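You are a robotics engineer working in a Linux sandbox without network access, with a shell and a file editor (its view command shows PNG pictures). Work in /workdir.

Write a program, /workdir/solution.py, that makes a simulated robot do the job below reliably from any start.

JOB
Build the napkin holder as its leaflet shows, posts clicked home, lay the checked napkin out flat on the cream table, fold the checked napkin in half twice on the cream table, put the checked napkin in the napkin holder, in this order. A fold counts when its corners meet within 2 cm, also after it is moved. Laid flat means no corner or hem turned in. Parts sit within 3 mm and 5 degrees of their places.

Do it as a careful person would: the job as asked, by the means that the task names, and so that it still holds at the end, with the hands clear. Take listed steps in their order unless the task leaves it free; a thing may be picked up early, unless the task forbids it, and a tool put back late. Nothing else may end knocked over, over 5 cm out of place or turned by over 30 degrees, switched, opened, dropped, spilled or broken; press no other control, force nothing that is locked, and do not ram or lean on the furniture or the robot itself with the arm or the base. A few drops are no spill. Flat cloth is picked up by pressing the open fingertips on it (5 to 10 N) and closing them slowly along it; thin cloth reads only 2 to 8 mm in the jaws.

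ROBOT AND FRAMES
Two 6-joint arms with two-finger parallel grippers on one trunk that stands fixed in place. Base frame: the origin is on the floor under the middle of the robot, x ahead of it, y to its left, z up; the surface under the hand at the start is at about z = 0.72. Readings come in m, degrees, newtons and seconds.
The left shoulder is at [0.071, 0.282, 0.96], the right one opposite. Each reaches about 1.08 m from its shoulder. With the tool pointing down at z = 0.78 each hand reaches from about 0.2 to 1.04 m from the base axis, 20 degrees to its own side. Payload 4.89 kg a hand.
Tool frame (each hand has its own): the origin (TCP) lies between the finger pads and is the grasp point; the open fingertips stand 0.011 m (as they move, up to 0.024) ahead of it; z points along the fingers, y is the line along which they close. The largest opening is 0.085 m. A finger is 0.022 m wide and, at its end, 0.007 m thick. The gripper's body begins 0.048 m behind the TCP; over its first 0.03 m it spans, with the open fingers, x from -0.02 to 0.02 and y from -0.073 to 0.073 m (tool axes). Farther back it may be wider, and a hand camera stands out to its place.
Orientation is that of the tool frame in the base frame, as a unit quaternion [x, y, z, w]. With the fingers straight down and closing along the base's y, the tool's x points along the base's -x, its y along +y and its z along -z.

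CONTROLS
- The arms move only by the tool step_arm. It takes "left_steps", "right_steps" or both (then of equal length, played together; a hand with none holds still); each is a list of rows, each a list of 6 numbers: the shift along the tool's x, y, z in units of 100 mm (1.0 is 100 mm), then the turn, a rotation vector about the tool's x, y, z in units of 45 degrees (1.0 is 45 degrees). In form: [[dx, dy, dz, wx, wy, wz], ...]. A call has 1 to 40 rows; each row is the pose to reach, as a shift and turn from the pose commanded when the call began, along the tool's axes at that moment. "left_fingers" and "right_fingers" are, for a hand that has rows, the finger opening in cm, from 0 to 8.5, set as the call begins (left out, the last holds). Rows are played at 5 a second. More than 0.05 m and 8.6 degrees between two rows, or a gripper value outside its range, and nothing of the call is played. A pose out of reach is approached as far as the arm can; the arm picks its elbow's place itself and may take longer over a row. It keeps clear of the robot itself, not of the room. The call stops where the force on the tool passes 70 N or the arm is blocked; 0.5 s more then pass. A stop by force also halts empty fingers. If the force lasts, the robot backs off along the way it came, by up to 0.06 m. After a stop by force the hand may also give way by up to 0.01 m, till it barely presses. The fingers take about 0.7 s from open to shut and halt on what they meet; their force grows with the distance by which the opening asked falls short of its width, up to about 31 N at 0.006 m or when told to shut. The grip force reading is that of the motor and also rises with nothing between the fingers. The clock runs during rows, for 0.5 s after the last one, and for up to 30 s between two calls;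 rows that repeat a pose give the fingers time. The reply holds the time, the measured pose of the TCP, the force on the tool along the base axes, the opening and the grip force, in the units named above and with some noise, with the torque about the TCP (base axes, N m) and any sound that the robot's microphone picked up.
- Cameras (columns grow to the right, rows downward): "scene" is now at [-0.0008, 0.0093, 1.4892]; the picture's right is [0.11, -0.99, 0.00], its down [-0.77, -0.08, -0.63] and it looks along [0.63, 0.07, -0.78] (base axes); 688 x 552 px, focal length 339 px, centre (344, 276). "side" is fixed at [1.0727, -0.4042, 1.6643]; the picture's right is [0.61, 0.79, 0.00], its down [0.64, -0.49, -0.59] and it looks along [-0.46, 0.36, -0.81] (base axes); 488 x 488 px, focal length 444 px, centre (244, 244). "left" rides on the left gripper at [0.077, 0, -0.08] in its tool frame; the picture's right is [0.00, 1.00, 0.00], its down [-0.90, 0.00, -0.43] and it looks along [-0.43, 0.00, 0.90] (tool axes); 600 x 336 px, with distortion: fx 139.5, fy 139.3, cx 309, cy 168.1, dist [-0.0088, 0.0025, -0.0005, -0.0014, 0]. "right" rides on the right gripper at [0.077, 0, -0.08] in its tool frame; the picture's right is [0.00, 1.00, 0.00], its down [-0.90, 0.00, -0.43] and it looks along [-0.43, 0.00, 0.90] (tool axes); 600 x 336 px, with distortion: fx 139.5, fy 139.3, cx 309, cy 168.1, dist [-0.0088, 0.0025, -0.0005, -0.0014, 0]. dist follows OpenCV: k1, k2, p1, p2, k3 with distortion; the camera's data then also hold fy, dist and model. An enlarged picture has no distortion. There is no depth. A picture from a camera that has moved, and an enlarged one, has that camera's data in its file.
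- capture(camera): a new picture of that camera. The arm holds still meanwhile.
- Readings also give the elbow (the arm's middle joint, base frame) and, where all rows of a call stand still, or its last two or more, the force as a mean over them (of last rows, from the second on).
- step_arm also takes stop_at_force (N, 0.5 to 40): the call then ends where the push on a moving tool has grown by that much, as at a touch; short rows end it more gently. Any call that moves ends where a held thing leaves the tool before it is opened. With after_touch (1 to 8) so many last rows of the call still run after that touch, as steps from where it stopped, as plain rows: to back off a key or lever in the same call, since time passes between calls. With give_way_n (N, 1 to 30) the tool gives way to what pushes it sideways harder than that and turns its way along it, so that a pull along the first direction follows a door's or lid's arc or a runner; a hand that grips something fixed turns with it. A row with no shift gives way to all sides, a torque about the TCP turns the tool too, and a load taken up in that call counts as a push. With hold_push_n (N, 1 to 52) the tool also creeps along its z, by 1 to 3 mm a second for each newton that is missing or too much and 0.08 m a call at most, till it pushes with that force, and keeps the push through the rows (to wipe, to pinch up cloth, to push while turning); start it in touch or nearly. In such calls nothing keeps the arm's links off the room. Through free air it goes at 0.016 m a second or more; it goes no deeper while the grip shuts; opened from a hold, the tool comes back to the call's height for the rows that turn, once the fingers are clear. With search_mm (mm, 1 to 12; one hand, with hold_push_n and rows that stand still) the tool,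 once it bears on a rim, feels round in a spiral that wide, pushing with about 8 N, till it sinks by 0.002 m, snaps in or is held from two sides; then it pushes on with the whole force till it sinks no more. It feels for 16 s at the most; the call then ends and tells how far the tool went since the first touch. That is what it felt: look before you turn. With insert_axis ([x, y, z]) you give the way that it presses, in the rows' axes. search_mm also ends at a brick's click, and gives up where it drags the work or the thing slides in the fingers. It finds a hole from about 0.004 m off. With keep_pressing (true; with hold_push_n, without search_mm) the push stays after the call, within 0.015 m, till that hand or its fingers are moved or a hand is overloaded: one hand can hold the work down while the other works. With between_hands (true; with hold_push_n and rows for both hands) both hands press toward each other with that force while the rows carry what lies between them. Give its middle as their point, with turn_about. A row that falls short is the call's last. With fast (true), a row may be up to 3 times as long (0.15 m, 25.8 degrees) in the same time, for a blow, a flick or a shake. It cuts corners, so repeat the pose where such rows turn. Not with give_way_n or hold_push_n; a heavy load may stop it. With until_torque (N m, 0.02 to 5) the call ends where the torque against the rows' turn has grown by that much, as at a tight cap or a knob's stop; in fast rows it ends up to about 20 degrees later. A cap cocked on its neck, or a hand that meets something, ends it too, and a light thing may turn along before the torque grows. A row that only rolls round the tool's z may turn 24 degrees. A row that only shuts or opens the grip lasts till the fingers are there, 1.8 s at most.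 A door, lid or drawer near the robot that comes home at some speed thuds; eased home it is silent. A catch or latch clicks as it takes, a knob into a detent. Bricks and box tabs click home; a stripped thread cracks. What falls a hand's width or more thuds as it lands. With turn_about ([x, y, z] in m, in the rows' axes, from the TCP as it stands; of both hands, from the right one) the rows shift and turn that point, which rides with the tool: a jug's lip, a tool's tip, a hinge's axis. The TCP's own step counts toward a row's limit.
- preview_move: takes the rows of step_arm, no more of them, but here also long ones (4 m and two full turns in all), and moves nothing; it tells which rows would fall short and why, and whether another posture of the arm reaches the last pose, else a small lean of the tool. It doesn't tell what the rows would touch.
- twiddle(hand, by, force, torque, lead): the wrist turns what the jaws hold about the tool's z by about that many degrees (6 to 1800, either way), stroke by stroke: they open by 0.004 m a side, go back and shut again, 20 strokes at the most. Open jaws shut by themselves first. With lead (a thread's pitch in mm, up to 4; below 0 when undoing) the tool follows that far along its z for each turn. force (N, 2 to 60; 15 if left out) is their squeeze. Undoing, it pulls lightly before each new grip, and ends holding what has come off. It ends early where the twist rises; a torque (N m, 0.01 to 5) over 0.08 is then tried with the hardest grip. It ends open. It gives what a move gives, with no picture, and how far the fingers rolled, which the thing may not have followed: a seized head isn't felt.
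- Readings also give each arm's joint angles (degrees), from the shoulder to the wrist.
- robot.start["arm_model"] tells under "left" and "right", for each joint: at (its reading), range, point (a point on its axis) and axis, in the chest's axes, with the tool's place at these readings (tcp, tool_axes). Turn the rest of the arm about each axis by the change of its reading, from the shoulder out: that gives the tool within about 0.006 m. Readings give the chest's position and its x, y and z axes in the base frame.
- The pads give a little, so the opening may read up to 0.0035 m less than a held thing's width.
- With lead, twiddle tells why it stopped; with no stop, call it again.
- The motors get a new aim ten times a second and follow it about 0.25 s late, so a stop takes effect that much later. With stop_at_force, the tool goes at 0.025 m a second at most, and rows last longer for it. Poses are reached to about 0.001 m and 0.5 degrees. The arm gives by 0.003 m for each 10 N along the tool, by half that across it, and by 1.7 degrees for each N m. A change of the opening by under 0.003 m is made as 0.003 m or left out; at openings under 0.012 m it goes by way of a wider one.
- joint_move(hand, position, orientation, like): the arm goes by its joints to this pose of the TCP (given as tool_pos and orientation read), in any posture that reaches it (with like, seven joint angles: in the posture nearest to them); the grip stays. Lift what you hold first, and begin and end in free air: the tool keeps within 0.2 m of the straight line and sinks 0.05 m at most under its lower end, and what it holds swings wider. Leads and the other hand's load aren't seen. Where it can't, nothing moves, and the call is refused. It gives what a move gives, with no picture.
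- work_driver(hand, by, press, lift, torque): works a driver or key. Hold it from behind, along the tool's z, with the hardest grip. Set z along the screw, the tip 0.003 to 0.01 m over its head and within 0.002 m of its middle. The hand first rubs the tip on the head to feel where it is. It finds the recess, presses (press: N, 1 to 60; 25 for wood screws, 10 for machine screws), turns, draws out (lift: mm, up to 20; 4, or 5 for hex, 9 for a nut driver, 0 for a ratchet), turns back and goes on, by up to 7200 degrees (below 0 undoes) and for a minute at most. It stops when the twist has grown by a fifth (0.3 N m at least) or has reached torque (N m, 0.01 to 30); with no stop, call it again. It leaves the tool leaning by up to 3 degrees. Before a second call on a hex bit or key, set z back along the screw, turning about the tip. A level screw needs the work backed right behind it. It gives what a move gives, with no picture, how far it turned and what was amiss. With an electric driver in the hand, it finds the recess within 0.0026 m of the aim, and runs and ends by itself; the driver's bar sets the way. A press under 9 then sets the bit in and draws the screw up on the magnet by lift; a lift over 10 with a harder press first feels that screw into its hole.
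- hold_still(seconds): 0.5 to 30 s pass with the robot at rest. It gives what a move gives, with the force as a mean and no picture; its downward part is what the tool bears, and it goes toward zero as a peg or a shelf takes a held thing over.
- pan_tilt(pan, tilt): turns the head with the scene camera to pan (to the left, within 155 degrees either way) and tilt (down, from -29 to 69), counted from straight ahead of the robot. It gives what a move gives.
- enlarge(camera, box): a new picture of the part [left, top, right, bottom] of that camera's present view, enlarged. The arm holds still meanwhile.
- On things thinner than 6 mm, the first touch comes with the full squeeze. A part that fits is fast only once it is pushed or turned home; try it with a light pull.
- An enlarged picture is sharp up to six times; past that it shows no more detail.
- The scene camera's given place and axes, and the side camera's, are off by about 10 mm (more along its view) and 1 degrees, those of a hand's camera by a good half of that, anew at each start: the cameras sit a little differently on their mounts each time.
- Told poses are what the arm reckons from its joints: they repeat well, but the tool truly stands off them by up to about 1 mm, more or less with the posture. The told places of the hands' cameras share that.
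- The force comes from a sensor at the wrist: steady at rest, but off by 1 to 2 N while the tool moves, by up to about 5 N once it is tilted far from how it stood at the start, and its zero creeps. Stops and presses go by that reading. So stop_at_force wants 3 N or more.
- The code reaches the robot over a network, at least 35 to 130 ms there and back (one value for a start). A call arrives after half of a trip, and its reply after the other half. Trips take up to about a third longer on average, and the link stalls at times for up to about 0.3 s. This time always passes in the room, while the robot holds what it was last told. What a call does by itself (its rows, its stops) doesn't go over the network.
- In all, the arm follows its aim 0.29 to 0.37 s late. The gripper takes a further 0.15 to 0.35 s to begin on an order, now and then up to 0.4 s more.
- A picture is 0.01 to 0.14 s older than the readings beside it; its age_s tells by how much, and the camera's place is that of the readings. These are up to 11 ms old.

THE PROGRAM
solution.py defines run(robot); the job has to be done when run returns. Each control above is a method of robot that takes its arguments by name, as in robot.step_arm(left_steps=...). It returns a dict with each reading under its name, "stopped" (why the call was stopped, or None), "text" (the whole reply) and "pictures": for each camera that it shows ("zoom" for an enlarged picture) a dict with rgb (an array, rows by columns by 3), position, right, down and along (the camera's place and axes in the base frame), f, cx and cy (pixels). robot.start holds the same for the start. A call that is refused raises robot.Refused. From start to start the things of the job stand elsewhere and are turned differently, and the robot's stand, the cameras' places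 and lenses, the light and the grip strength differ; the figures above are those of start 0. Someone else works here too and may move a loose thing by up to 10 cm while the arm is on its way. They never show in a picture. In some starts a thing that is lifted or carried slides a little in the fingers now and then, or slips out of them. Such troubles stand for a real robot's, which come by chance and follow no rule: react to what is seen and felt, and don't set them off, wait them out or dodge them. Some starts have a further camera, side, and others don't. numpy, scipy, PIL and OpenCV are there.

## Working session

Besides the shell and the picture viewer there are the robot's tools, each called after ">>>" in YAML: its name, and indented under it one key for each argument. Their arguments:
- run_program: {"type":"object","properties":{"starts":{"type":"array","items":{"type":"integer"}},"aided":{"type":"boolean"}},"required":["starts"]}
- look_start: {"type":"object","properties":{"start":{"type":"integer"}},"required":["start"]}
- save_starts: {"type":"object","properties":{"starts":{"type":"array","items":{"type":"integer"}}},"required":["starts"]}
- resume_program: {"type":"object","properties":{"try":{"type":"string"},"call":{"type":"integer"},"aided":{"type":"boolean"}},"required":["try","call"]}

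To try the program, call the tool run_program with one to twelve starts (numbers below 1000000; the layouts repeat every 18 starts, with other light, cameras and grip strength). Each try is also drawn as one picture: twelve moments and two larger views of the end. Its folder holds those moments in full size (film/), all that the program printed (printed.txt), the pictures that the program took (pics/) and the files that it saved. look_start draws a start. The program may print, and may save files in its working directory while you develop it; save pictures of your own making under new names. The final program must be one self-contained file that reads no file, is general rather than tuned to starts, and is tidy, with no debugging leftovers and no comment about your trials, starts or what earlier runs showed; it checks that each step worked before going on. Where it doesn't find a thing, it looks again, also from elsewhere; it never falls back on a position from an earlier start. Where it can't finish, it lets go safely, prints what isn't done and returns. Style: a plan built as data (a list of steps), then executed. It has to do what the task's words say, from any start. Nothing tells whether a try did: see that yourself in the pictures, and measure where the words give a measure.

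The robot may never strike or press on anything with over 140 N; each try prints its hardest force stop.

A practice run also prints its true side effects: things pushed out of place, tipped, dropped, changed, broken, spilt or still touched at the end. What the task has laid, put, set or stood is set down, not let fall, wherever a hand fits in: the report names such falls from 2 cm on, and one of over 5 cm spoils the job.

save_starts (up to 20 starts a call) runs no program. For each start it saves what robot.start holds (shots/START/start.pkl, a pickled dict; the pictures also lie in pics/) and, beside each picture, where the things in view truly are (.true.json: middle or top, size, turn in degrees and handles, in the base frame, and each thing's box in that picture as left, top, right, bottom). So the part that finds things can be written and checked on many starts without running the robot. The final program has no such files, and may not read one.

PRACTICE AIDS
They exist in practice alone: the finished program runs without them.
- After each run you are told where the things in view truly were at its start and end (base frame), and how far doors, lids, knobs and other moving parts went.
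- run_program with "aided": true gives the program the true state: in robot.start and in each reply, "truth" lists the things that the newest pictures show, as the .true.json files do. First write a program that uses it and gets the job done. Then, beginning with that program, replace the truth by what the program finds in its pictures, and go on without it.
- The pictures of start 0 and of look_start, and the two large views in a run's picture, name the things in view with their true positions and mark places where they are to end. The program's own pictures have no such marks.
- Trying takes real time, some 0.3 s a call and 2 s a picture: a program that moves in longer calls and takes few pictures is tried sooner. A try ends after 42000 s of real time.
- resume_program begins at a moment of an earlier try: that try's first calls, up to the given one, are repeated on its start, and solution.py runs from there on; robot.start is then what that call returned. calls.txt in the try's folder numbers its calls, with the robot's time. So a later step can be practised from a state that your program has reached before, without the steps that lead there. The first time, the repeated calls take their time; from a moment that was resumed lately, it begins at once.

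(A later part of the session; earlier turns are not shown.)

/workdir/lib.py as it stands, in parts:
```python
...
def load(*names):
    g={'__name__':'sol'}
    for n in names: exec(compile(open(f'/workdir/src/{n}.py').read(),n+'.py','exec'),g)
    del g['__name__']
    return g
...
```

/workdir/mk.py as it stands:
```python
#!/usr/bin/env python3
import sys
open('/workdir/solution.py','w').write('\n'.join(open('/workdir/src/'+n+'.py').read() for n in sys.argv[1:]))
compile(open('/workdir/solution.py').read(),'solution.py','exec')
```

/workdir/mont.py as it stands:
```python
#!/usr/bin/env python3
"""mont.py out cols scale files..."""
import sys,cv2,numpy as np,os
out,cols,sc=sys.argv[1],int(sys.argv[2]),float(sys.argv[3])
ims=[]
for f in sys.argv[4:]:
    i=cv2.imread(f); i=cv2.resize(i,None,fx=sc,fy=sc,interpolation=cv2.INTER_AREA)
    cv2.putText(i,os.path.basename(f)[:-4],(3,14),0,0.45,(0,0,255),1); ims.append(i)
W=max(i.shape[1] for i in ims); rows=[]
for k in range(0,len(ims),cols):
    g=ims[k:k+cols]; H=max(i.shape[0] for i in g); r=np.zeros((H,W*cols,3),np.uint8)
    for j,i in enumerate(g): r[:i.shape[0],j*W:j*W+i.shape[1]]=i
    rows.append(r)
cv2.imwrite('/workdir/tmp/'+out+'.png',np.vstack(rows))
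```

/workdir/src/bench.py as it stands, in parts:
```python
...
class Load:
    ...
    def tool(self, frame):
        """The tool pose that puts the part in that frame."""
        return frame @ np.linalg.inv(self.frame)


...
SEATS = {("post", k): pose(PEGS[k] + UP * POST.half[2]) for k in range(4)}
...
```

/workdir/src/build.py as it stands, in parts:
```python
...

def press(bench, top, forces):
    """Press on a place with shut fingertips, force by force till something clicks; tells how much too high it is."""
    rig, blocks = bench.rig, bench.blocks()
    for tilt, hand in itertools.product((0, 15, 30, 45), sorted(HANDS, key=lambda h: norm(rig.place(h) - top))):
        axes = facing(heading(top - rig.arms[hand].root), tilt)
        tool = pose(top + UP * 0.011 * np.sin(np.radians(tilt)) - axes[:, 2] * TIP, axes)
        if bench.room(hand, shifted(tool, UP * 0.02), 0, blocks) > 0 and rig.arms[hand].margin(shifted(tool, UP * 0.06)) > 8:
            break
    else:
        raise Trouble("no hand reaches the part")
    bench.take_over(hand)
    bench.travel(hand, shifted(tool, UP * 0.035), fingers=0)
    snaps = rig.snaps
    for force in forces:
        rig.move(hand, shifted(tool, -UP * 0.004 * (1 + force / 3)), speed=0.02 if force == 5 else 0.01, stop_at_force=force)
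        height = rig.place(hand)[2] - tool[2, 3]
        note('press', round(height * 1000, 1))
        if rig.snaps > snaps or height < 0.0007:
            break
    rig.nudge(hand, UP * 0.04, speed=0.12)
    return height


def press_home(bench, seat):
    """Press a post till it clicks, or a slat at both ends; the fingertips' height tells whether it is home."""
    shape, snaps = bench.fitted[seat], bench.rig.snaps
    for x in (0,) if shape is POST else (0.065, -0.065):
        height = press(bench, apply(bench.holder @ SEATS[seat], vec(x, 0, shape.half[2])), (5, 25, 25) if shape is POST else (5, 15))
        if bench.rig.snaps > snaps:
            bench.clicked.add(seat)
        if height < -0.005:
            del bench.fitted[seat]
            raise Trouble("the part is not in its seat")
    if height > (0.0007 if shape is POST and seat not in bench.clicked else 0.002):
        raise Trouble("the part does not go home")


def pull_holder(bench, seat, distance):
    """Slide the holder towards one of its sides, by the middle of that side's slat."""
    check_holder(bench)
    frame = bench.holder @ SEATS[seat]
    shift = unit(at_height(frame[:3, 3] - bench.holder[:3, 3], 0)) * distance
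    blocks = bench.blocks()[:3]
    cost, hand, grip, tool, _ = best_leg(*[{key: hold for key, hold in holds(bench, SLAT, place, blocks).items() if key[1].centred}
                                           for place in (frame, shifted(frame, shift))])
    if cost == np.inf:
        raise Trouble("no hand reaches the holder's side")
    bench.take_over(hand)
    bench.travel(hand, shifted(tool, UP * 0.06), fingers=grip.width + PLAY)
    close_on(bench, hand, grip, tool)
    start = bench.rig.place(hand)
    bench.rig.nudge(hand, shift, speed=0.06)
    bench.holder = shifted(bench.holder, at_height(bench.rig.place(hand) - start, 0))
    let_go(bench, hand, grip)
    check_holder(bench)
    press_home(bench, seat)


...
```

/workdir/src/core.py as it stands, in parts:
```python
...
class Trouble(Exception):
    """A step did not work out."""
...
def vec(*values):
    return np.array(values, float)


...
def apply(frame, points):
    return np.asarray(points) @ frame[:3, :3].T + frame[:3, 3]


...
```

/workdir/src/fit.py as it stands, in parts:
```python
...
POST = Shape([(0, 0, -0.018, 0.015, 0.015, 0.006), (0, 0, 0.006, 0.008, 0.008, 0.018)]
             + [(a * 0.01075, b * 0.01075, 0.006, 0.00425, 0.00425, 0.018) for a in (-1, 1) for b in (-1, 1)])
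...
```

```bash
cd /workdir && python3 - <<'E'
def sub(f,a,b):
    s=open(f).read(); assert s.count(a)==1,(f,a,s.count(a)); open(f,'w').write(s.replace(a,b))
s=open('src/build.py').read()
a=s.index('def press_home'); b=s.index('def pull_holder')
s=s[:a]+'''def press_home(bench, seat):
    """Press a post till it clicks, or a slat at both ends; the fingertips' height tells whether it is home."""
    if seat in bench.clicked:
        return
    shape, snaps = bench.fitted[seat], bench.rig.snaps
    spots, forces, enough = ((0,), (5, 25, 35), -0.005) if shape is POST else ((0.065, -0.065), (5, 15), 0.001)
    heights = [press(bench, apply(bench.holder @ SEATS[seat], vec(x, 0, shape.half[2])), forces, enough) for x in spots]
    if min(heights) < -0.005:
        del bench.fitted[seat]
        raise Trouble("the part is not in its seat")
    if shape is POST and bench.rig.snaps > snaps:
        bench.clicked.add(seat)
    elif max(heights) > (0.0007 if shape is POST else 0.002):
        raise Trouble("the part does not go home")


'''+s[b:]
open('src/build.py','w').write(s)
sub('src/build.py','''def press(bench, top, forces):
    """Press on a place with shut fingertips, force by force till something clicks; tells how much too high it is."""''','''def press(bench, top, forces, enough):
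    """Press on a place with shut fingertips, force by force, till it clicks or is low enough; tells its height."""''')
sub('src/build.py','height < 0.0007:\n            break','height < enough:\n            break')
E
./mk.py core eye fit find bench build dev m1
```

```text
(no output)
```

>>> run_program:
  starts: [13,7,2,11,9,1,10,16]

```text
start 13: the program ran to its end; ended at 372 s after 203 calls; force stops 0; side effects: nh rail1 is still touched; picture: runs/019_start13/film.png
truly, at the start (base frame, m): oak slat middle [0.737, 0.072, 0.736], turned -90.0 degrees; oak slat middle [0.691, 0.088, 0.736], turned -86.0 degrees; oak slat middle [0.927, -0.212, 0.736], turned -176.0 degrees; oak slat middle [0.916, -0.137, 0.736], turned 167.0 degrees; grooved post middle [0.754, -0.136, 0.744], turned -85.0 degrees; grooved post middle [0.742, -0.278, 0.735], turned -118.0 degrees; grooved post middle [0.748, -0.334, 0.735], turned 35.0 degrees; grooved post middle [0.674, -0.138, 0.735], turned 145.0 degrees; checked napkin middle [0.894, 0.387, 0.741], its own corners [[0.839, 0.386, 0.723], [0.945, 0.301, 0.722], [0.872, 0.421, 0.758], [0.827, 0.497, 0.721]], 17% lying open; cream table top [0.985, -0.27, 0.72], turned -90.0 degrees; napkin holder top [0.89, 0.045, 0.732], turned -90.0 degrees
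truly, at the end (base frame, m): oak slat middle [0.737, 0.072, 0.736], turned -90.0 degrees; oak slat middle [0.886, 0.157, 0.823], turned 4.0 degrees; oak slat middle [0.927, -0.212, 0.736], turned -176.0 degrees; oak slat middle [0.916, -0.137, 0.736], turned 167.0 degrees; grooved post middle [0.996, 0.157, 0.756], turned -90.0 degrees; grooved post middle [0.78, -0.066, 0.756], turned -88.0 degrees; grooved post middle [0.776, 0.154, 0.756], turned -179.0 degrees; grooved post middle [1.0, -0.063, 0.756], turned -179.0 degrees; checked napkin middle [0.894, 0.387, 0.741], its own corners [[0.839, 0.386, 0.723], [0.945, 0.301, 0.722], [0.872, 0.421, 0.758], [0.827, 0.497, 0.721]], 17% lying open; cream table top [0.985, -0.27, 0.72], turned -90.0 degrees; napkin holder top [0.888, 0.045, 0.732], turned -89.0 degrees; napkin holder middle [0.888, 0.045, 0.73], turned -89.0 degrees
('slat', 0) the part does not go in
('slat', 0) the part does not go in
('slat', 0) the part does not go in

start 7: the program ran to its end; ended at 368 s after 211 calls; force stops 0; side effects: nh rail0 is still touched; picture: runs/019_start7/film.png
truly, at the start (base frame, m): oak slat middle [0.28, -0.111, 0.736], turned -94.0 degrees; oak slat middle [0.234, -0.118, 0.736], turned 96.0 degrees; oak slat middle [0.431, -0.274, 0.736], turned -1.0 degrees; oak slat middle [0.463, -0.315, 0.736], turned 0.0 degrees; grooved post middle [0.349, -0.465, 0.735], turned 113.0 degrees; grooved post middle [0.281, -0.339, 0.735], turned -110.0 degrees; grooved post middle [0.453, -0.394, 0.735], turned -45.0 degrees; grooved post middle [0.252, -0.271, 0.735], turned 173.0 degrees; checked napkin middle [0.447, 0.315, 0.741], its own corners [[0.399, 0.328, 0.722], [0.473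, 0.229, 0.721], [0.461, 0.373, 0.746], [0.404, 0.431, 0.722]], 21% lying open; cream table top [0.535, -0.42, 0.72], turned -90.0 degrees; napkin holder top [0.44, -0.105, 0.732], turned -90.0 degrees; napkin holder leaflet middle [0.684, -0.355, 0.853], turned -91.0 degrees; napkin holder middle [0.44, -0.105, 0.73], turned -90.0 degrees
truly, at the end (base frame, m): oak slat middle [0.44, 0.005, 0.823], turned -180.0 degrees; oak slat middle [0.234, -0.118, 0.736], turned 96.0 degrees; oak slat middle [0.431, -0.274, 0.736], turned -1.0 degrees; oak slat middle [0.463, -0.315, 0.736], turned 0.0 degrees; grooved post middle [0.55, -0.215, 0.756], turned 89.0 degrees; grooved post middle [0.33, 0.005, 0.756], turned 0.0 degrees; grooved post middle [0.55, 0.005, 0.756], turned 179.0 degrees; grooved post middle [0.33, -0.215, 0.756], turned 89.0 degrees; checked napkin middle [0.447, 0.315, 0.741], its own corners [[0.399, 0.328, 0.722], [0.473, 0.229, 0.721], [0.461, 0.373, 0.746], [0.404, 0.431, 0.722]], 21% lying open; cream table top [0.535, -0.42, 0.72], turned -90.0 degrees; napkin holder top [0.44, -0.105, 0.732], turned -90.0 degrees; napkin holder middle [0.44, -0.105, 0.73], turned -90.0 degrees; shutter rail middle [0.475, 0.79, 0.816], turned -90.0 degrees; shutter rail middle [0.475, 0.71, 0.816], turned -90.0 degrees; brass hinge middle [0.322, 0.79, 0.769], turned -90.0 degrees; brass hinge middle [0.322, 0.71, 0.769], turned -90.0 degrees
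('slat', 0) the part does not go in
('slat', 0) the part does not go in
('slat', 0) the part does not go in

start 2: the program ran to its end; ended at 474 s after 257 calls; force stops 0; side effects: nh rail0 is still touched; picture: runs/019_start2/film.png
truly, at the start (base frame, m): oak slat middle [0.673, 0.055, 0.736], turned -97.0 degrees; oak slat middle [0.618, -0.005, 0.736], turned -94.0 degrees; oak slat middle [0.863, -0.12, 0.736], turned 0.0 degrees; oak slat middle [0.962, -0.248, 0.736], turned 127.0 degrees; grooved post middle [0.741, -0.319, 0.735], turned 112.0 degrees; grooved post middle [0.656, -0.28, 0.735], turned -30.0 degrees; grooved post middle [0.768, -0.171, 0.735], turned 94.0 degrees; grooved post middle [0.853, -0.263, 0.735], turned 158.0 degrees; checked napkin middle [0.893, 0.466, 0.739], its own corners [[0.841, 0.461, 0.738], [0.896, 0.364, 0.723], [0.904, 0.504, 0.756], [0.843, 0.587, 0.721]], 22% lying open; cream table top [0.935, -0.27, 0.72], turned -90.0 degrees; napkin holder top [0.84, 0.045, 0.732], turned -90.0 degrees; napkin holder middle [0.84, 0.045, 0.73], turned -90.0 degrees
truly, at the end (base frame, m): oak slat middle [0.84, -0.067, 0.818], turned -1.0 degrees; oak slat middle [0.84, 0.154, 0.76], turned -1.0 degrees; oak slat middle [0.863, -0.12, 0.736], turned 0.0 degrees; oak slat middle [0.962, -0.248, 0.736], turned 127.0 degrees; grooved post middle [0.948, -0.067, 0.756], turned 180.0 degrees; grooved post middle [0.73, 0.155, 0.756], turned -90.0 degrees; grooved post middle [0.95, 0.153, 0.756], turned 178.0 degrees; grooved post middle [0.728, -0.065, 0.756], turned -89.0 degrees; checked napkin middle [0.893, 0.466, 0.739], its own corners [[0.841, 0.461, 0.738], [0.896, 0.364,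 0.723], [0.904, 0.504, 0.756], [0.843, 0.587, 0.721]], 22% lying open; cream table top [0.935, -0.27, 0.72], turned -90.0 degrees; napkin holder top [0.839, 0.044, 0.732], turned -91.0 degrees; napkin holder middle [0.839, 0.044, 0.73], turned -91.0 degrees; napkin holder leaflet middle [1.15, -0.268, 0.853], turned -88.0 degrees
('post', 0) the part is no longer where it was
('slat', 0) the holder is no longer where it was
('slat', 2) the part does not go in
('slat', 2) the part does not go in
('slat', 2) the part does not go in

start 11: the program ran to its end; ended at 344 s after 199 calls; force stops 0; side effects: nh rail1 is still touched; picture: runs/019_start11/film.png
truly, at the start (base frame, m): oak slat middle [0.658, -0.175, 0.736], turned -89.0 degrees; oak slat middle [0.62, -0.31, 0.736], turned -91.0 degrees; oak slat middle [0.843, -0.386, 0.736], turned 10.0 degrees; oak slat middle [0.838, -0.555, 0.736], turned -152.0 degrees; grooved post middle [0.665, -0.618, 0.735], turned -56.0 degrees; grooved post middle [0.702, -0.53, 0.735], turned 2.0 degrees; grooved post middle [0.791, -0.447, 0.744], turned -85.0 degrees; grooved post middle [0.692, -0.428, 0.735], turned 23.0 degrees; checked napkin middle [0.856, 0.144, 0.743], its own corners [[0.797, 0.176, 0.723], [0.845, 0.055, 0.723], [0.957, 0.051, 0.721], [0.863, 0.279, 0.721]], 25% lying open; cream table top [0.935, -0.52, 0.72], turned -90.0 degrees; napkin holder top [0.84, -0.205, 0.732], turned -90.0 degrees
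truly, at the end (base frame, m): oak slat middle [0.658, -0.175, 0.736], turned -89.0 degrees; oak slat middle [0.836, -0.097, 0.823], turned 0.0 degrees; oak slat middle [0.843, -0.386, 0.736], turned 10.0 degrees; oak slat middle [0.838, -0.555, 0.736], turned -152.0 degrees; grooved post middle [0.949, -0.315, 0.756], turned -180.0 degrees; grooved post middle [0.727, -0.096, 0.756], turned 179.0 degrees; grooved post middle [0.947, -0.095, 0.756], turned -180.0 degrees; grooved post middle [0.729, -0.316, 0.756], turned -90.0 degrees; checked napkin middle [0.856, 0.144, 0.743], its own corners [[0.797, 0.176, 0.723], [0.845, 0.055, 0.723], [0.957, 0.051, 0.721], [0.863, 0.279, 0.721]], 25% lying open; cream table top [0.935, -0.52, 0.72], turned -90.0 degrees; napkin holder top [0.838, -0.205, 0.732], turned -90.0 degrees; napkin holder middle [0.838, -0.205, 0.73], turned -90.0 degrees; napkin holder leaflet middle [1.098, -0.38, 0.853], turned -87.0 degrees
('slat', 0) the part does not go in
('slat', 0) the part does not go in
('slat', 0) the part does not go in

start 9: the program ran to its end; ended at 337 s after 198 calls; force stops 0; side effects: nh rail1 is still touched; picture: runs/019_start9/film.png
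truly, at the start (base frame, m): oak slat middle [0.331, 0.16, 0.736], turned 90.0 degrees; oak slat middle [0.282, 0.166, 0.736], turned -102.0 degrees; oak slat middle [0.518, -0.016, 0.736], turned 4.0 degrees; oak slat middle [0.513, -0.129, 0.736], turned 29.0 degrees; grooved post middle [0.407, -0.273, 0.735], turned 31.0 degrees; grooved post middle [0.356, -0.192, 0.735], turned -154.0 degrees; grooved post middle [0.325, -0.008, 0.735], turned -26.0 degrees; grooved post middle [0.323, -0.083, 0.735], turned 136.0 degrees; checked napkin middle [0.484, 0.549, 0.739], its own corners [[0.437, 0.563, 0.731], [0.495, 0.455, 0.724], [0.521, 0.632, 0.739], [0.471, 0.677, 0.721]], 17% lying open; cream table top [0.585, -0.17, 0.72], turned -90.0 degrees; napkin holder top [0.49, 0.145, 0.732], turned -90.0 degrees; napkin holder leaflet middle [0.784, -0.056, 0.853], turned -81.0 degrees; napkin holder middle [0.49, 0.145, 0.73], turned -90.0 degrees
truly, at the end (base frame, m): oak slat middle [0.331, 0.16, 0.736], turned 90.0 degrees; oak slat middle [0.487, 0.256, 0.818], turned 0.0 degrees; oak slat middle [0.518, -0.016, 0.736], turned 4.0 degrees; oak slat middle [0.513, -0.129, 0.736], turned 29.0 degrees; grooved post middle [0.6, 0.255, 0.756], turned 180.0 degrees; grooved post middle [0.38, 0.035, 0.756], turned 1.0 degrees; grooved post middle [0.38, 0.255, 0.756], turned 0.0 degrees; grooved post middle [0.6, 0.035, 0.756], turned 88.0 degrees; checked napkin middle [0.484, 0.549, 0.739], its own corners [[0.437, 0.563, 0.731], [0.495, 0.455, 0.724], [0.521, 0.632, 0.739], [0.471, 0.677, 0.721]], 17% lying open; cream table top [0.585, -0.17, 0.72], turned -90.0 degrees; napkin holder top [0.49, 0.145, 0.732], turned -90.0 degrees; napkin holder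 middle [0.49, 0.145, 0.73], turned -90.0 degrees; brass hinge middle [0.372, 0.96, 0.769], turned -90.0 degrees; shutter rail middle [0.525, 0.96, 0.816], turned -90.0 degrees; locking peg middle [0.428, 0.96, 0.751], turned -90.0 degrees; napkin holder leaflet middle [0.784, -0.056, 0.853], turned -81.0 degrees
('slat', 0) the part does not go in
('slat', 0) the part does not go in
('slat', 0) the part does not go in

start 1: the program ran to its end; ended at 337 s after 205 calls; force stops 0; side effects: nh rail1 is still touched; picture: runs/019_start1/film.png
truly, at the start (base frame, m): oak slat middle [0.624, 0.128, 0.736], turned -92.0 degrees; oak slat middle [0.575, 0.074, 0.736], turned 81.0 degrees; oak slat middle [0.854, -0.114, 0.736], turned -4.0 degrees; oak slat middle [0.815, -0.181, 0.736], turned 6.0 degrees; grooved post middle [0.653, -0.322, 0.735], turned -180.0 degrees; grooved post middle [0.756, -0.276, 0.735], turned 151.0 degrees; grooved post middle [0.658, -0.221, 0.735], turned -149.0 degrees; grooved post middle [0.637, -0.134, 0.735], turned 92.0 degrees; checked napkin middle [0.812, 0.461, 0.741], its own corners [[0.74, 0.455, 0.721], [0.833, 0.373, 0.721], [0.902, 0.505, 0.745], [0.774, 0.589, 0.722]], 23% lying open; cream table top [0.885, -0.27, 0.72], turned -90.0 degrees; napkin holder top [0.79, 0.045, 0.732], turned -90.0 degrees; napkin holder middle [0.79, 0.045, 0.73], turned -90.0 degrees; napkin holder leaflet middle [1.089, -0.161, 0.853], turned -85.0 degrees
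truly, at the end (base frame, m): oak slat middle [0.624, 0.128, 0.736], turned -92.0 degrees; oak slat middle [0.786, 0.154, 0.817], turned -180.0 degrees; oak slat middle [0.854, -0.114, 0.736], turned -4.0 degrees; oak slat middle [0.815, -0.181, 0.736], turned 6.0 degrees; grooved post middle [0.68, -0.065, 0.756], turned 91.0 degrees; grooved post middle [0.9, -0.065, 0.756], turned 180.0 degrees; grooved post middle [0.9, 0.155, 0.756], turned -180.0 degrees; grooved post middle [0.68, 0.155, 0.756], turned 179.0 degrees; checked napkin middle [0.812, 0.461, 0.741], its own corners [[0.74, 0.455, 0.721], [0.833, 0.373, 0.721], [0.902, 0.505, 0.745], [0.774, 0.589, 0.722]], 23% lying open; cream table top [0.885, -0.27, 0.72], turned -90.0 degrees; napkin holder top [0.79, 0.045, 0.732], turned -90.0 degrees; napkin holder middle [0.79, 0.045, 0.73], turned -90.0 degrees; napkin holder leaflet middle [1.089, -0.161, 0.853], turned -85.0 degrees
('post', 3) the fingers did not shut on the part
('slat', 0) the part does not go in
('slat', 0) the part does not go in
('slat', 0) the part does not go in

start 10: the program ran to its end; ended at 318 s after 185 calls; force stops 0; side effects: nh rail1 is still touched; picture: runs/019_start10/film.png
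truly, at the start (base frame, m): oak slat middle [0.68, -0.293, 0.736], turned -88.0 degrees; oak slat middle [0.626, -0.261, 0.736], turned -96.0 degrees; oak slat middle [0.819, -0.468, 0.736], turned -6.0 degrees; oak slat middle [0.829, -0.65, 0.736], turned -43.0 degrees; grooved post middle [0.691, -0.556, 0.735], turned -12.0 degrees; grooved post middle [0.809, -0.534, 0.735], turned -86.0 degrees; grooved post middle [0.64, -0.457, 0.735], turned 176.0 degrees; grooved post middle [0.655, -0.703, 0.735], turned 157.0 degrees; checked napkin middle [0.83, 0.104, 0.741], its own corners [[0.788, 0.104, 0.735], [0.884, 0.021, 0.722], [0.775, 0.104, 0.765], [0.743, 0.212, 0.721]], 16% lying open; cream table top [0.935, -0.62, 0.72], turned -90.0 degrees; napkin holder top [0.84, -0.305, 0.732], turned -90.0 degrees
truly, at the end (base frame, m): oak slat middle [0.68, -0.293, 0.736], turned -88.0 degrees; oak slat middle [0.839, -0.195, 0.823], turned 0.0 degrees; oak slat middle [0.819, -0.468, 0.736], turned -6.0 degrees; oak slat middle [0.829, -0.65, 0.736], turned -43.0 degrees; grooved post middle [0.73, -0.415, 0.756], turned -90.0 degrees; grooved post middle [0.949, -0.194, 0.756], turned 179.0 degrees; grooved post middle [0.95, -0.414, 0.756], turned 180.0 degrees; grooved post middle [0.729, -0.195, 0.756], turned 89.0 degrees; checked napkin middle [0.83, 0.104, 0.741], its own corners [[0.788, 0.104, 0.735], [0.884, 0.021, 0.722], [0.775, 0.104, 0.765], [0.743, 0.212, 0.721]], 16% lying open; cream table top [0.935, -0.62, 0.72], turned -90.0 degrees; napkin holder top [0.84, -0.305, 0.732], turned -90.0 degrees; napkin holder middle [0.84, -0.305, 0.73], turned -90.0 degrees; napkin holder leaflet middle [1.095, -0.474, 0.853], turned -93.0 degrees
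('slat', 0) the part does not go in
('slat', 0) the part does not go in
('slat', 0) the part does not go in

start 16: the program ran to its end; ended at 394 s after 219 calls; force stops 0; side effects: nh rail1 is still touched; picture: runs/019_start16/film.png
truly, at the start (base frame, m): oak slat middle [0.374, 0.002, 0.736], turned -88.0 degrees; oak slat middle [0.326, -0.004, 0.736], turned -81.0 degrees; oak slat middle [0.554, -0.183, 0.736], turned 1.0 degrees; oak slat middle [0.588, -0.219, 0.736], turned -2.0 degrees; grooved post middle [0.526, -0.322, 0.735], turned 172.0 degrees; grooved post middle [0.519, -0.401, 0.735], turned -72.0 degrees; grooved post middle [0.34, -0.163, 0.735], turned -143.0 degrees; grooved post middle [0.412, -0.275, 0.735], turned -113.0 degrees; checked napkin middle [0.569, 0.338, 0.741], its own corners [[0.517, 0.345, 0.734], [0.577, 0.25, 0.722], [0.649, 0.351, 0.721], [0.518, 0.461, 0.721]], 20% lying open; cream table top [0.635, -0.32, 0.72], turned -90.0 degrees; napkin holder top [0.54, -0.005, 0.732], turned -90.0 degrees; napkin holder leaflet middle [0.821, -0.305, 0.853], turned -93.0 degrees; napkin holder middle [0.54, -0.005, 0.73], turned -90.0 degrees
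truly, at the end (base frame, m): oak slat middle [0.374, 0.002, 0.736], turned -88.0 degrees; oak slat middle [0.543, 0.105, 0.818], turned -180.0 degrees; oak slat middle [0.554, -0.183, 0.736], turned 1.0 degrees; oak slat middle [0.588, -0.219, 0.736], turned -2.0 degrees; grooved post middle [0.65, 0.105, 0.756], turned -180.0 degrees; grooved post middle [0.65, -0.115, 0.756], turned 0.0 degrees; grooved post middle [0.43, -0.115, 0.756], turned 0.0 degrees; grooved post middle [0.43, 0.105, 0.756], turned -89.0 degrees; checked napkin middle [0.569, 0.338, 0.741], its own corners [[0.517, 0.345, 0.734], [0.577, 0.25, 0.722], [0.649, 0.351, 0.721], [0.518, 0.461, 0.721]], 20% lying open; cream table top [0.635, -0.32, 0.72], turned -90.0 degrees; napkin holder top [0.54, -0.005, 0.732], turned -90.0 degrees; napkin holder middle [0.54, -0.005, 0.73], turned -90.0 degrees; brass hinge middle [0.422, 0.81, 0.769], turned -90.0 degrees; brass hinge middle [0.422, 0.89, 0.769], turned -90.0 degrees; locking peg middle [0.478, 0.81, 0.751], turned -90.0 degrees; shutter rail middle [0.575, 0.81, 0.816], turned -90.0 degrees
truly, parts that move: left front window handle turns from 0 (shut) to 90 (open) degrees: 0 at the start, 0 to 0 on the way, 0 at the end
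('post', 3) the right hand did not get there: stopped in row 4 (right hand): the held thing left the tool; the commanded pose is now the measured one
('post', 1) the right hand did not get there: stopped in row 20 (right hand): the held thing left the tool; the commanded pose is now the measured one
('slat', 0) the part does not go in
('slat', 0) the part does not go in
('slat', 0) the part does not go in
```

```bash
cd /workdir && n=$(grep -n "leg ('slat'" runs/019_start9/log.txt | head -1 | cut -d: -f1); sed -n "$n,+42p" runs/019_start9/log.txt | cut -c1-250
```

```text
   >> leg ('slat', 0) 1.2 True right [(0, 78), (0, -180)]
#125 t=212.3 real=281 step_arm {'left_steps': 17} | l [0.3308, 0.7489, 1.0803] F[-0.7, 0.5, -0.3] o=0.0411 g=0.0 
#126 t=218.0 real=285 step_arm {'right_steps': 20, 'right_fingers': 8.5} | r [0.2822, 0.1667, 0.8598] F[-0.7, -1.0, 0.1] o=0.0851 g=0.0 
#127 t=218.0 real=286 enlarge {'camera': 'right', 'box': [290, 53, 341, 230]} 
   >> sight [0.89, 0.87, 0.87]
   >> pic 36 pick
   >> pick right 0.5 0.1
#128 t=220.9 real=288 step_arm {'right_steps': 5, 'right_fingers': 2.3} | r [0.2801, 0.167, 0.7904] F[-0.2, -0.7, -0.1] o=0.0229 g=0.0 
#129 t=223.2 real=290 step_arm {'stop_at_force': 8, 'right_steps': 4} | r [0.2811, 0.1664, 0.7499] F[0.5, -0.1, 0.0] o=0.0229 g=0.1 
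#130 t=224.7 real=292 step_arm {'right_steps': 2, 'right_fingers': 0.0} | r [0.2811, 0.1663, 0.75] F[0.1, -0.6, 1.0] o=0.0118 g=28.7 
#131 t=226.1 real=294 step_arm {'right_steps': 3} | r [0.2813, 0.1664, 0.8108] F[-0.5, -0.4, -0.7] o=0.0118 g=29.2 
#132 t=226.1 real=294 enlarge {'camera': 'right', 'box': [267, 0, 385, 312]} 
   >> held [-0.      0.7587  0.    ] [ 0.     -0.      0.0412] 0.74
   >> pic 37 held
#133 t=229.7 real=299 step_arm {'right_steps': 14} | r [0.4899, 0.2568, 0.8799] F[-0.4, -0.5, -0.9] o=0.0118 g=28.9 
#134 t=229.7 real=300 enlarge {'camera': 'right', 'box': [270, 0, 388, 312]} 
   >> held [-0.     -1.5546  0.    ] [-0.     -0.     -0.1087] 0.85
   >> pic 38 held
#135 t=229.7 real=301 enlarge {'camera': 'right', 'box': [276, 19, 594, 238]} 
   >> holder [-2.7784  0.0819] 0.0 0.86
   >> pic 39 holder
#136 t=231.8 real=303 step_arm {'right_steps': 5} | r [0.4886, 0.2554, 0.8187] F[-0.1, -0.4, 0.0] o=0.0118 g=29.0 
#137 t=231.8 real=304 enlarge {'camera': 'right', 'box': [264, 0, 382, 312]} 
   >> held [ 0.     -0.3136  0.    ] [-0.      0.      0.0297] 0.8
   >> pic 40 held
#138 t=231.8 real=305 enlarge {'camera': 'right', 'box': [252, 0, 382, 272]} 
   >> holder [-0.281   0.0613] 0.0 0.85
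   >> pic 41 holder
#139 t=233.1 real=306 step_arm {'right_steps': 1} | r [0.4881, 0.2553, 0.8137] F[-0.3, -0.7, 0.0] o=0.0118 g=28.5 
   >> before [ 0.1071  0.2421 39.7005] [-0.1145  0.2292 -0.0781]
#140 t=235.4 real=309 step_arm {'stop_at_force': 5, 'right_steps': 11} | r [0.4875, 0.2556, 0.7898] F[0.1, -0.7, -0.5] o=0.0118 g=28.6 stopped in row 9 (right hand): the force on the tool changed by as much as was asked; the commanded pose now lies o
   >> touch [-0.4929  0.5421 15.8005]
#141 t=243.1 real=321 step_arm {'hold_push_n': 12, 'search_mm': 4, 'insert_axis': [0.007999864002311962, 0.0019999660005779905, 0.9999660005779905], 'right_steps': 5} | r [0.4863, 0.2549, 0.7847] F[-0.3, 0.9, 0.6] o=0.0118 g=28.5 the right tool went 
   >> search [-1.6929 -0.1579 10.7005]
#142 t=244.5 real=324 step_arm {'stop_at_force': 10, 'right_steps': 4} | r [0.4865, 0.255, 0.7846] F[-0.2, 0.3, 1.0] o=0.0118 g=28.9 stopped in row 4 (right hand): the force on the tool changed by as much as was asked; the commanded pose now lies on 
   >> push [-1.4929 -0.0579 10.6005]
#143 t=244.5 real=325 enlarge {'camera': 'right', 'box': [264, 0, 381, 312]} 
   >> held [ 0.     -0.0567  0.    ] [ 0.     -0.      0.0327] 0.69
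   >> pic 42 held
   >> misses [ 2.3077  0.1305 13.2851]
#144 t=246.1 real=327 step_arm {'right_steps': 4} | r [0.4863, 0.2548, 0.8305] F[-0.4, -0.6, -1.1] o=0.0118 g=28.9 
   >> TROUBLE the part does not go in
#145 t=249.9 real=332 step_arm {'right_steps': 15} | r [0.2797, 0.1663, 0.7899] F[-0.6, -0.8, 0.1] o=0.0118 g=28.9 
```

```bash
cd /workdir && ./mont.py a 3 1 runs/019_start9/d03[6-9]*.jpg runs/019_start9/d04[0-2]*.jpg; for s in 9 7 16 11 10 1 13 2; do echo $s; grep -A40 "leg ('slat'" runs/019_start$s/log.txt | grep -E ">> (holder|touch|search|push)" | head -5 | cut -c1-80; done;  grep -A40 "leg ('slat'" runs/018_start0/log.txt | grep -E ">> (held|holder|touch|search|push)" | cut -c1-90
```

```text
9
   >> holder [-2.7784  0.0819] 0.0 0.86
   >> holder [-0.281   0.0613] 0.0 0.85
   >> touch [-0.4929  0.5421 15.8005]
   >> search [-1.6929 -0.1579 10.7005]
   >> push [-1.4929 -0.0579 10.6005]
7
   >> holder [-2.6096 -0.2275] -0.3 0.91
   >> holder [-0.039   0.0535] -0.3 0.9
   >> touch [ 0.5688  0.0549 25.3005]
   >> search [ 0.0688  0.3549 20.4005]
   >> push [-0.0312  0.4549 20.2005]
16
   >> holder [-0.2656 -2.2921] 0.3 0.86
   >> holder [-0.0322  0.0816] 0.3 0.86
   >> touch [ 0.0997  0.4016 22.7994]
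   >> search [1.2997 0.5016 9.9994]
   >> push [1.3997 0.6016 9.9994]
11
   >> holder [-0.7875 -0.7048] 0.7 0.92
   >> holder [ 0.0862 -0.0021] 0.7 0.91
   >> touch [-0.3582 -0.0233 16.1059]
   >> search [-1.1582 -0.1233 10.2059]
   >> push [-1.0582 -0.0233 10.2059]
10
   >> holder [-0.382   0.7318] -0.6 0.9
   >> holder [0. 0.] -0.6 0.0
   >> touch [ 0.9308 -0.032  20.4999]
   >> search [-0.1692 -0.332  16.1999]
   >> push [-0.2692 -0.332  16.1999]
1
   >> holder [-2.2168 -0.0554] -0.1 0.78
   >> holder [0.0665 0.0753] -0.1 0.83
   >> touch [ 0.9049 -0.4451 29.9104]
   >> search [-0.5951  0.0549 11.0104]
   >> push [-0.7951  0.1549 10.9104]
13
   >> holder [-1.5817 -2.4624] -0.7 0.78
   >> holder [-0.0024  0.0091] -0.7 0.79
   >> touch [ 0.6839 -0.2535 36.0027]
   >> search [ 0.3839  0.3465 16.3027]
   >> push [ 0.3839  0.3465 16.3027]
2
   >> holder [-0.9307 -0.545 ] 1.5 0.38
   >> holder [-1.6306 -1.1785] 0.7 0.92
   >> holder [-2.0016 -0.9047] -0.6 0.86
   >> holder [0.0342 0.0023] -0.5 0.86
   >> touch [-0.4366  0.2604 -0.0002]
   >> held [-0.2036 -0.5807 -0.0854] [ 0.0656 -0.0943  0.0256] 0.66
   >> held [-0.734  -0.484  -0.6077] [-0.0189  0.1314  0.0175] 0.96
   >> holder [-2.9061 -0.5004 -0.2922  0.4121] 0.85
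   >> held [ 0.1781 -0.0854  0.0537] [-0.0122 -0.162   0.0455] 0.96
   >> holder [ 0.2424  0.2568 -0.0353  0.7773] 0.84
   >> touch [-0.1246 -0.2248  0.5475]
   >> push [ 0.0754 -0.1248  0.5475]
   >> held [-0.4075  0.0597 -0.8545] [-0.0264  0.2006  0.0846] 0.95
   >> held [1.0948 1.3972 1.4845] [ 0.0206 -0.1303  0.054 ] 0.98
   >> held [0.7043 0.1798 0.0262] [-0.0173  0.3157  0.0208] 0.99
   >> holder [ 1.6913  0.4723 -0.0749  0.0319] 0.77
   >> held [0.2151 0.3208 0.0568] [-0.0304  0.5957  0.0642] 0.97
   >> holder [ 0.1268 -0.0128  0.044   0.2119] 0.77
   >> touch [-0.6683 -0.1812 -0.4971]
   >> push [-0.3683 -0.0812 -1.4971]
   >> held [-1.0851 -0.2344 -0.9504] [-0.0342  0.557  -0.0476] 0.9
   >> held [-0.6299  1.4037 -0.9606] [-0.0454  0.1173  0.1374] 0.96
   >> held [ 0.0417 -0.0592 -0.018 ] [-0.0243  0.0603  0.0324] 0.96
   >> holder [-0.4798 -0.6839 -0.088   0.2817] 0.79
   >> held [ 1.5223 -0.0463  3.5435] [ 0.049  -1.1261 -0.0676] 0.99
   >> holder [-0.1403  0.0517 -0.0229  0.4245] 0.82
   >> touch [ 0.5074  0.244  -1.7338]
   >> push [ 0.5074  0.444  -2.5338]
   >> held [-0.0824 -0.2601  1.5284] [ 0.0179 -0.7342 -0.0624] 0.98
   >> held [0.1193 1.0614 2.0865] [ 0.0598 -0.1704  0.0448] 0.94
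   >> held [ 0.2638 -1.6997  8.7382] [-0.0119 -0.221  -0.0861] 0.79
   >> holder [-0.6628  0.921  -0.0279  0.5661] 0.83
   >> held [ 0.5174 -1.658  -0.1949] [ 0.0649 -0.104  -0.0336] 0.96
   >> holder [ 0.3598 -0.0558  0.0125  0.7187] 0.77
   >> touch [ 0.4399 -0.1392 25.2775]
   >> search [ 1.0399 -1.5392  4.5775]
   >> push [ 1.2399 -1.8392  2.9775]
   >> held [0.9849 0.0456 0.7164] [ 0.1132 -1.069   0.1627] 0.97
```

View /workdir/tmp/a.png

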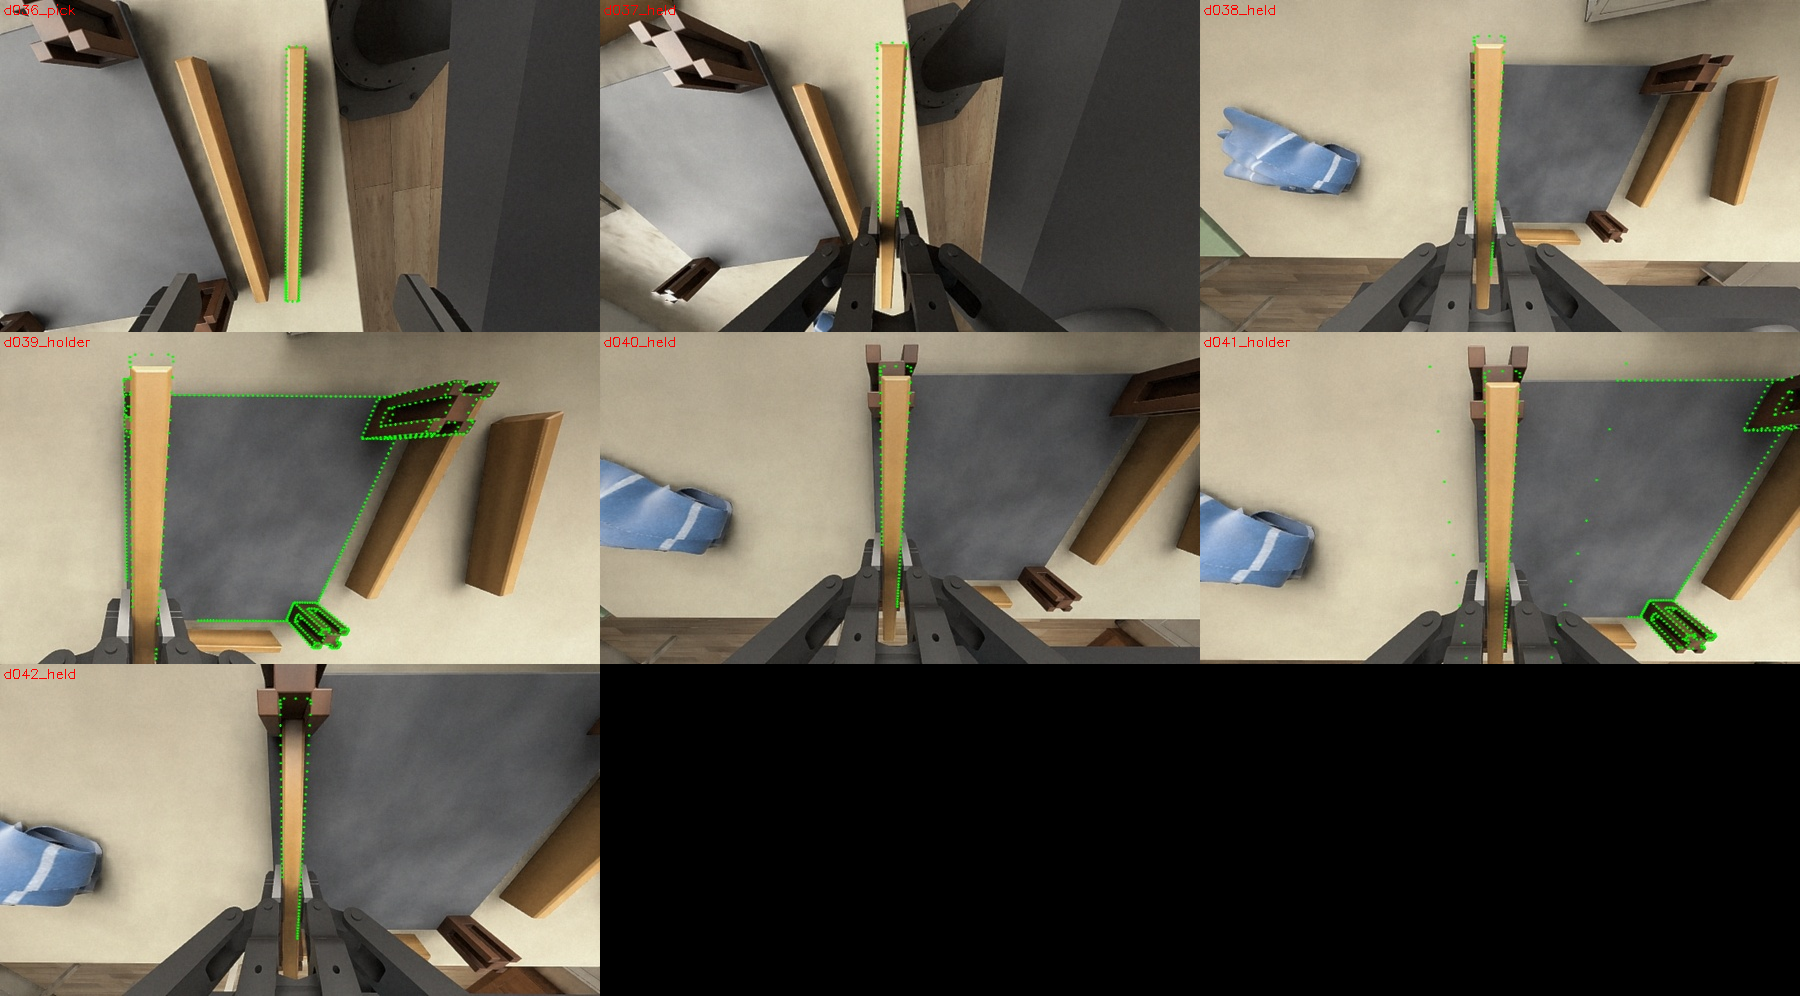

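```bash
cd /workdir && python3 - <<'E'
import pickle,numpy as np,glob
np.set_printoptions(precision=2,suppress=True,linewidth=160)
from scipy.spatial.transform import Rotation as R
for f in sorted(glob.glob('runs/019_start9/d03[5-9]*.pkl')+glob.glob('runs/019_start9/d04[0-2]*.pkl')):
    v,t=pickle.load(open(f,'rb')); tool=v['fingers'][0][1]; m=np.linalg.inv(tool)@v['told']; l=np.linalg.inv(tool)@t[-1][1]
    print(f[-15:],m[:3,3]*1000,np.degrees(R.from_matrix(m[:3,:3]).as_rotvec()),round(v['f'],1),v['centre'],l[:3,3]*1000,np.degrees(R.from_matrix(l[:3,:3]).as_rotvec()))
E
./mont.py a 2 1.5 runs/019_start9/d037*.jpg runs/019_start9/d038*.jpg
```

```text
9/d035_held.pkl [ 77.41   0.4  -79.87] [-20.1  -20.02  88.38] 535.4 [279.6  65.1] [ 0.02  1.15 16.91] [ -0.19 121.75   0.1 ]
9/d036_pick.pkl [ 77.61   1.76 -80.25] [-20.   -19.97  88.43] 260.1 [287.  215.4] [  0.61   1.43 123.79] [   0.45 -179.89    0.37]
9/d037_held.pkl [ 77.42   2.01 -80.21] [-19.96 -20.12  88.38] 146.9 [281. 178.] [-0.27  0.76 14.  ] [ 0.   -0.    0.04]
9/d038_held.pkl [ 75.22  -0.06 -80.3 ] [-20.01 -19.87  88.37] 146.9 [277.8 178. ] [-0.27 -0.8  14.  ] [-0.   -0.   -0.07]
d039_holder.pkl [ 75.13  -0.16 -80.4 ] [-19.99 -19.88  88.39] 209.2 [135.  225.2] [-0.27 -0.8  14.  ] [-0.   -0.   -0.07]
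9/d040_held.pkl [ 74.82  -0.15 -80.  ] [-19.97 -19.97  88.35] 146.9 [284.2 178. ] [-0.27 -1.11 14.  ] [-0.   -0.   -0.04]
d041_holder.pkl [ 74.82  -0.15 -80.  ] [-19.97 -19.97  88.35] 168.7 [289.3 204.5] [-0.27 -1.11 14.  ] [-0.   -0.   -0.04]
9/d042_held.pkl [ 74.94  -0.02 -80.08] [-20.02 -19.92  88.36] 146.9 [284.7 178. ] [-0.27 -1.17 14.  ] [-0.   -0.   -0.01]
```

View /workdir/tmp/a.png

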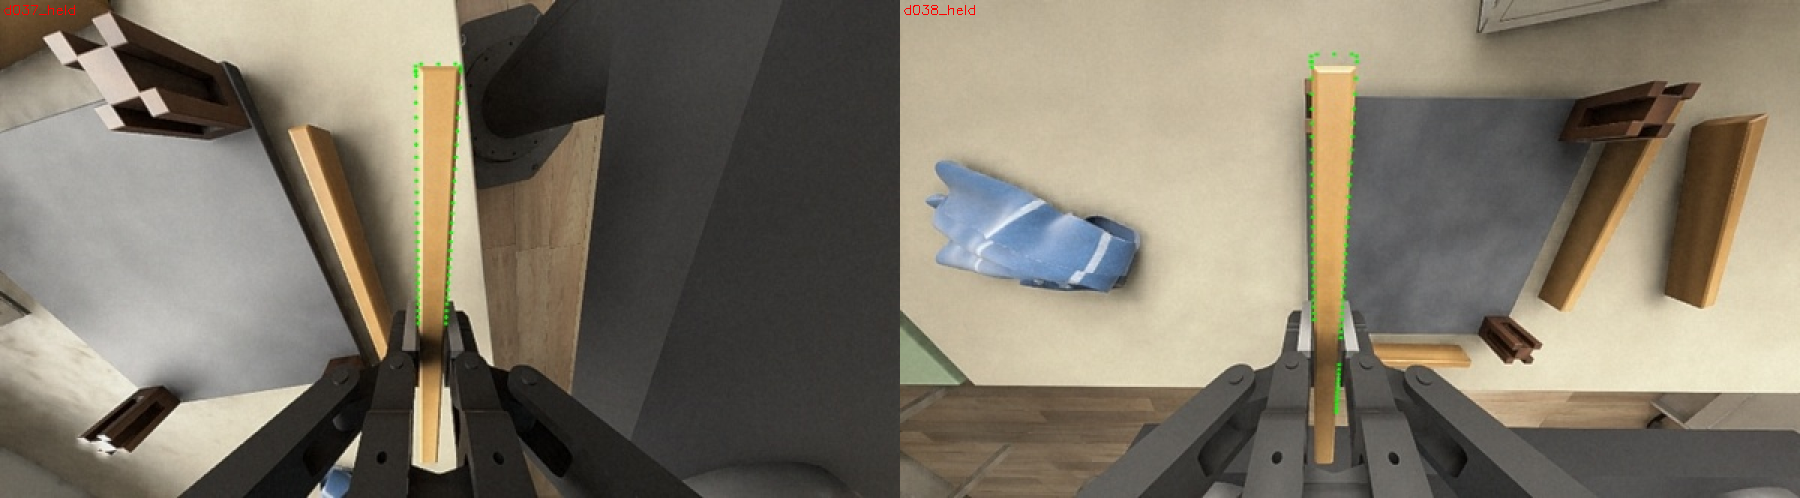

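```bash
cd /workdir && python3 - <<'E'
import pickle,numpy as np,glob
np.set_printoptions(precision=2,suppress=True,linewidth=160)
from scipy.spatial.transform import Rotation as R
for s in (9,13,7,16,1):
    rows=[]
    for f in sorted(glob.glob(f'runs/019_start{s}/d*.pkl')):
        v,t=pickle.load(open(f,'rb')); tool=v['fingers'][0][1]
        d=(v['told']-tool@np.array([[1,0,0,.077],[0,1,0,0],[0,0,1,-.08],[0,0,0,1]]))[:3,3]*1000
        rows.append(np.r_[d,tool[:3,3]])
    print(s); print(np.array(rows)[::5].T)
for s in range(6):
    st=pickle.load(open(f'shots/{s}/start.pkl','rb'))
    print(s,[ (np.array(st['pictures'][h]['position'])-st[h+'_tool_pos']-R.from_quat(st[h+'_orientation']).apply([.077,0,-.08]))*1000 for h in('left','right')])
E
```

```text
9
[[-1.78 -1.7  -1.81 -1.75 -1.85 -2.01  0.02 -1.85 -2.18 -1.69 -2.01 -1.76]
 [ 0.37  0.39  0.25  0.18  0.02 -0.12  0.79 -0.24  0.15  0.12 -0.07 -0.08]
 [-0.3   0.23  0.18  0.33  0.58  0.33 -0.08  0.24 -0.01  0.16  0.49  0.25]
 [ 0.52  0.59  0.32  0.6   0.6   0.39  0.39  0.28  0.49  0.28  0.49  0.49]
 [ 0.18  0.26 -0.07  0.06  0.06  0.25  0.03  0.17  0.26  0.17  0.26  0.26]
 [ 1.02  0.85  0.81  0.77  0.77  0.79  0.84  0.86  0.82  0.81  0.78  0.88]]
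13
[[ 0.66  0.88  0.67  1.02  1.    1.    0.63  0.64  0.31  0.64  0.61  0.67]
 [ 1.92  0.26  1.92  2.03  1.97  1.86  1.92 -0.47 -0.19  0.33 -0.18 -0.31]
 [ 0.52 -0.35  0.49  0.34 -0.69  0.12  0.23  0.15  0.03  0.15  0.17  0.13]
 [ 0.85  0.99  0.68  0.99  0.77  0.73  0.78  0.89  0.7   0.89  0.7   0.89]
 [ 0.02  0.16 -0.09 -0.06  0.15 -0.28 -0.08  0.15  0.09  0.15  0.09  0.16]
 [ 1.02  0.85  0.82  0.79  0.85  0.81  0.77  0.82  0.86  0.82  0.81  0.79]]
7
[[-1.38 -1.62 -1.88 -1.58 -1.8  -1.77 -1.72 -1.95 -1.38 -1.54 -1.48 -2.06 -1.92]
 [ 0.14  0.02  0.23  0.28  0.12 -0.01  0.38  0.1   0.21  0.26  0.2  -0.06  0.3 ]
 [-0.17  0.17  0.19  0.32  0.22  0.2  -0.02 -0.01  0.29  0.21  0.29  0.28  0.61]
 [ 0.48  0.54  0.35  0.55  0.44  0.34  0.44  0.33  0.44  0.28  0.44  0.28  0.44]
 [-0.07  0.01 -0.45 -0.2  -0.42  0.01 -0.39 -0.2   0.01 -0.11  0.01 -0.11  0.  ]
 [ 1.02  0.85  0.81  0.77  0.81  0.77  0.81  0.77  0.82  0.86  0.82  0.81  0.79]]
16
[[ 0.98  1.1   1.18  1.3   0.86  0.69  0.92  0.8   0.95  1.22  1.32  0.98  0.93  1.  ]
 [-1.85 -1.76 -1.73 -1.38 -1.44 -1.92 -1.58 -1.58 -1.78 -1.84 -1.77 -1.65 -1.99 -1.96]
 [ 0.29  0.03  0.05  0.53  0.39  0.08  0.32  0.43  0.19  0.1   0.12  0.21  0.6   0.1 ]
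 [ 0.58  0.64  0.51  0.64  0.41  0.52  0.43  0.54  0.44  0.54  0.33  0.54  0.32  0.54]
 [ 0.02  0.1  -0.41 -0.12 -0.28 -0.31  0.09 -0.32 -0.12  0.1  -0.01  0.1  -0.01  0.11]
 [ 1.02  0.85  0.81  0.85  0.84  0.81  0.77  0.81  0.77  0.82  0.86  0.82  0.81  0.79]]
1
[[-2.2  -1.68 -2.04 -1.74 -2.11 -1.77 -1.74 -1.35 -1.76 -1.75 -2.1  -1.65]
 [ 0.37 -0.22  0.34  0.47  0.8   0.58  0.42  0.15  0.45  0.56  0.77  0.82]
 [ 0.14  0.13  0.78  0.41  0.19  0.43  0.19 -0.08 -0.17  0.63  0.9   0.13]
 [ 0.76  0.89  0.75  0.88  0.65  0.67  0.68  0.78  0.76  0.78  0.73  0.78]
 [ 0.02  0.15  0.02 -0.07 -0.13  0.16 -0.05  0.16  0.02  0.16 -0.07  0.15]
 [ 1.02  0.85  1.02  0.85  0.81  0.77  0.79  0.88  1.02  0.88  1.14  0.82]]
0 [array([ 0.76, -0.3 ,  0.25]), array([1.1, 1.5, 0.3])]
1 [array([-0.  ,  0.75,  0.2 ]), array([-1.9,  0.5,  0. ])]
2 [array([ 0.34, -0.3 , -0.35]), array([1.6, 0.7, 0. ])]
3 [array([ 0.1, -0.9, -0. ]), array([1.5, 0. , 0. ])]
4 [array([-0.3,  0.3,  0.2]), array([-1.14, -1.36,  0.25])]
5 [array([ 1.8,  0.2, -2.3]), array([-0.4 ,  1.15,  0.4 ])]
```

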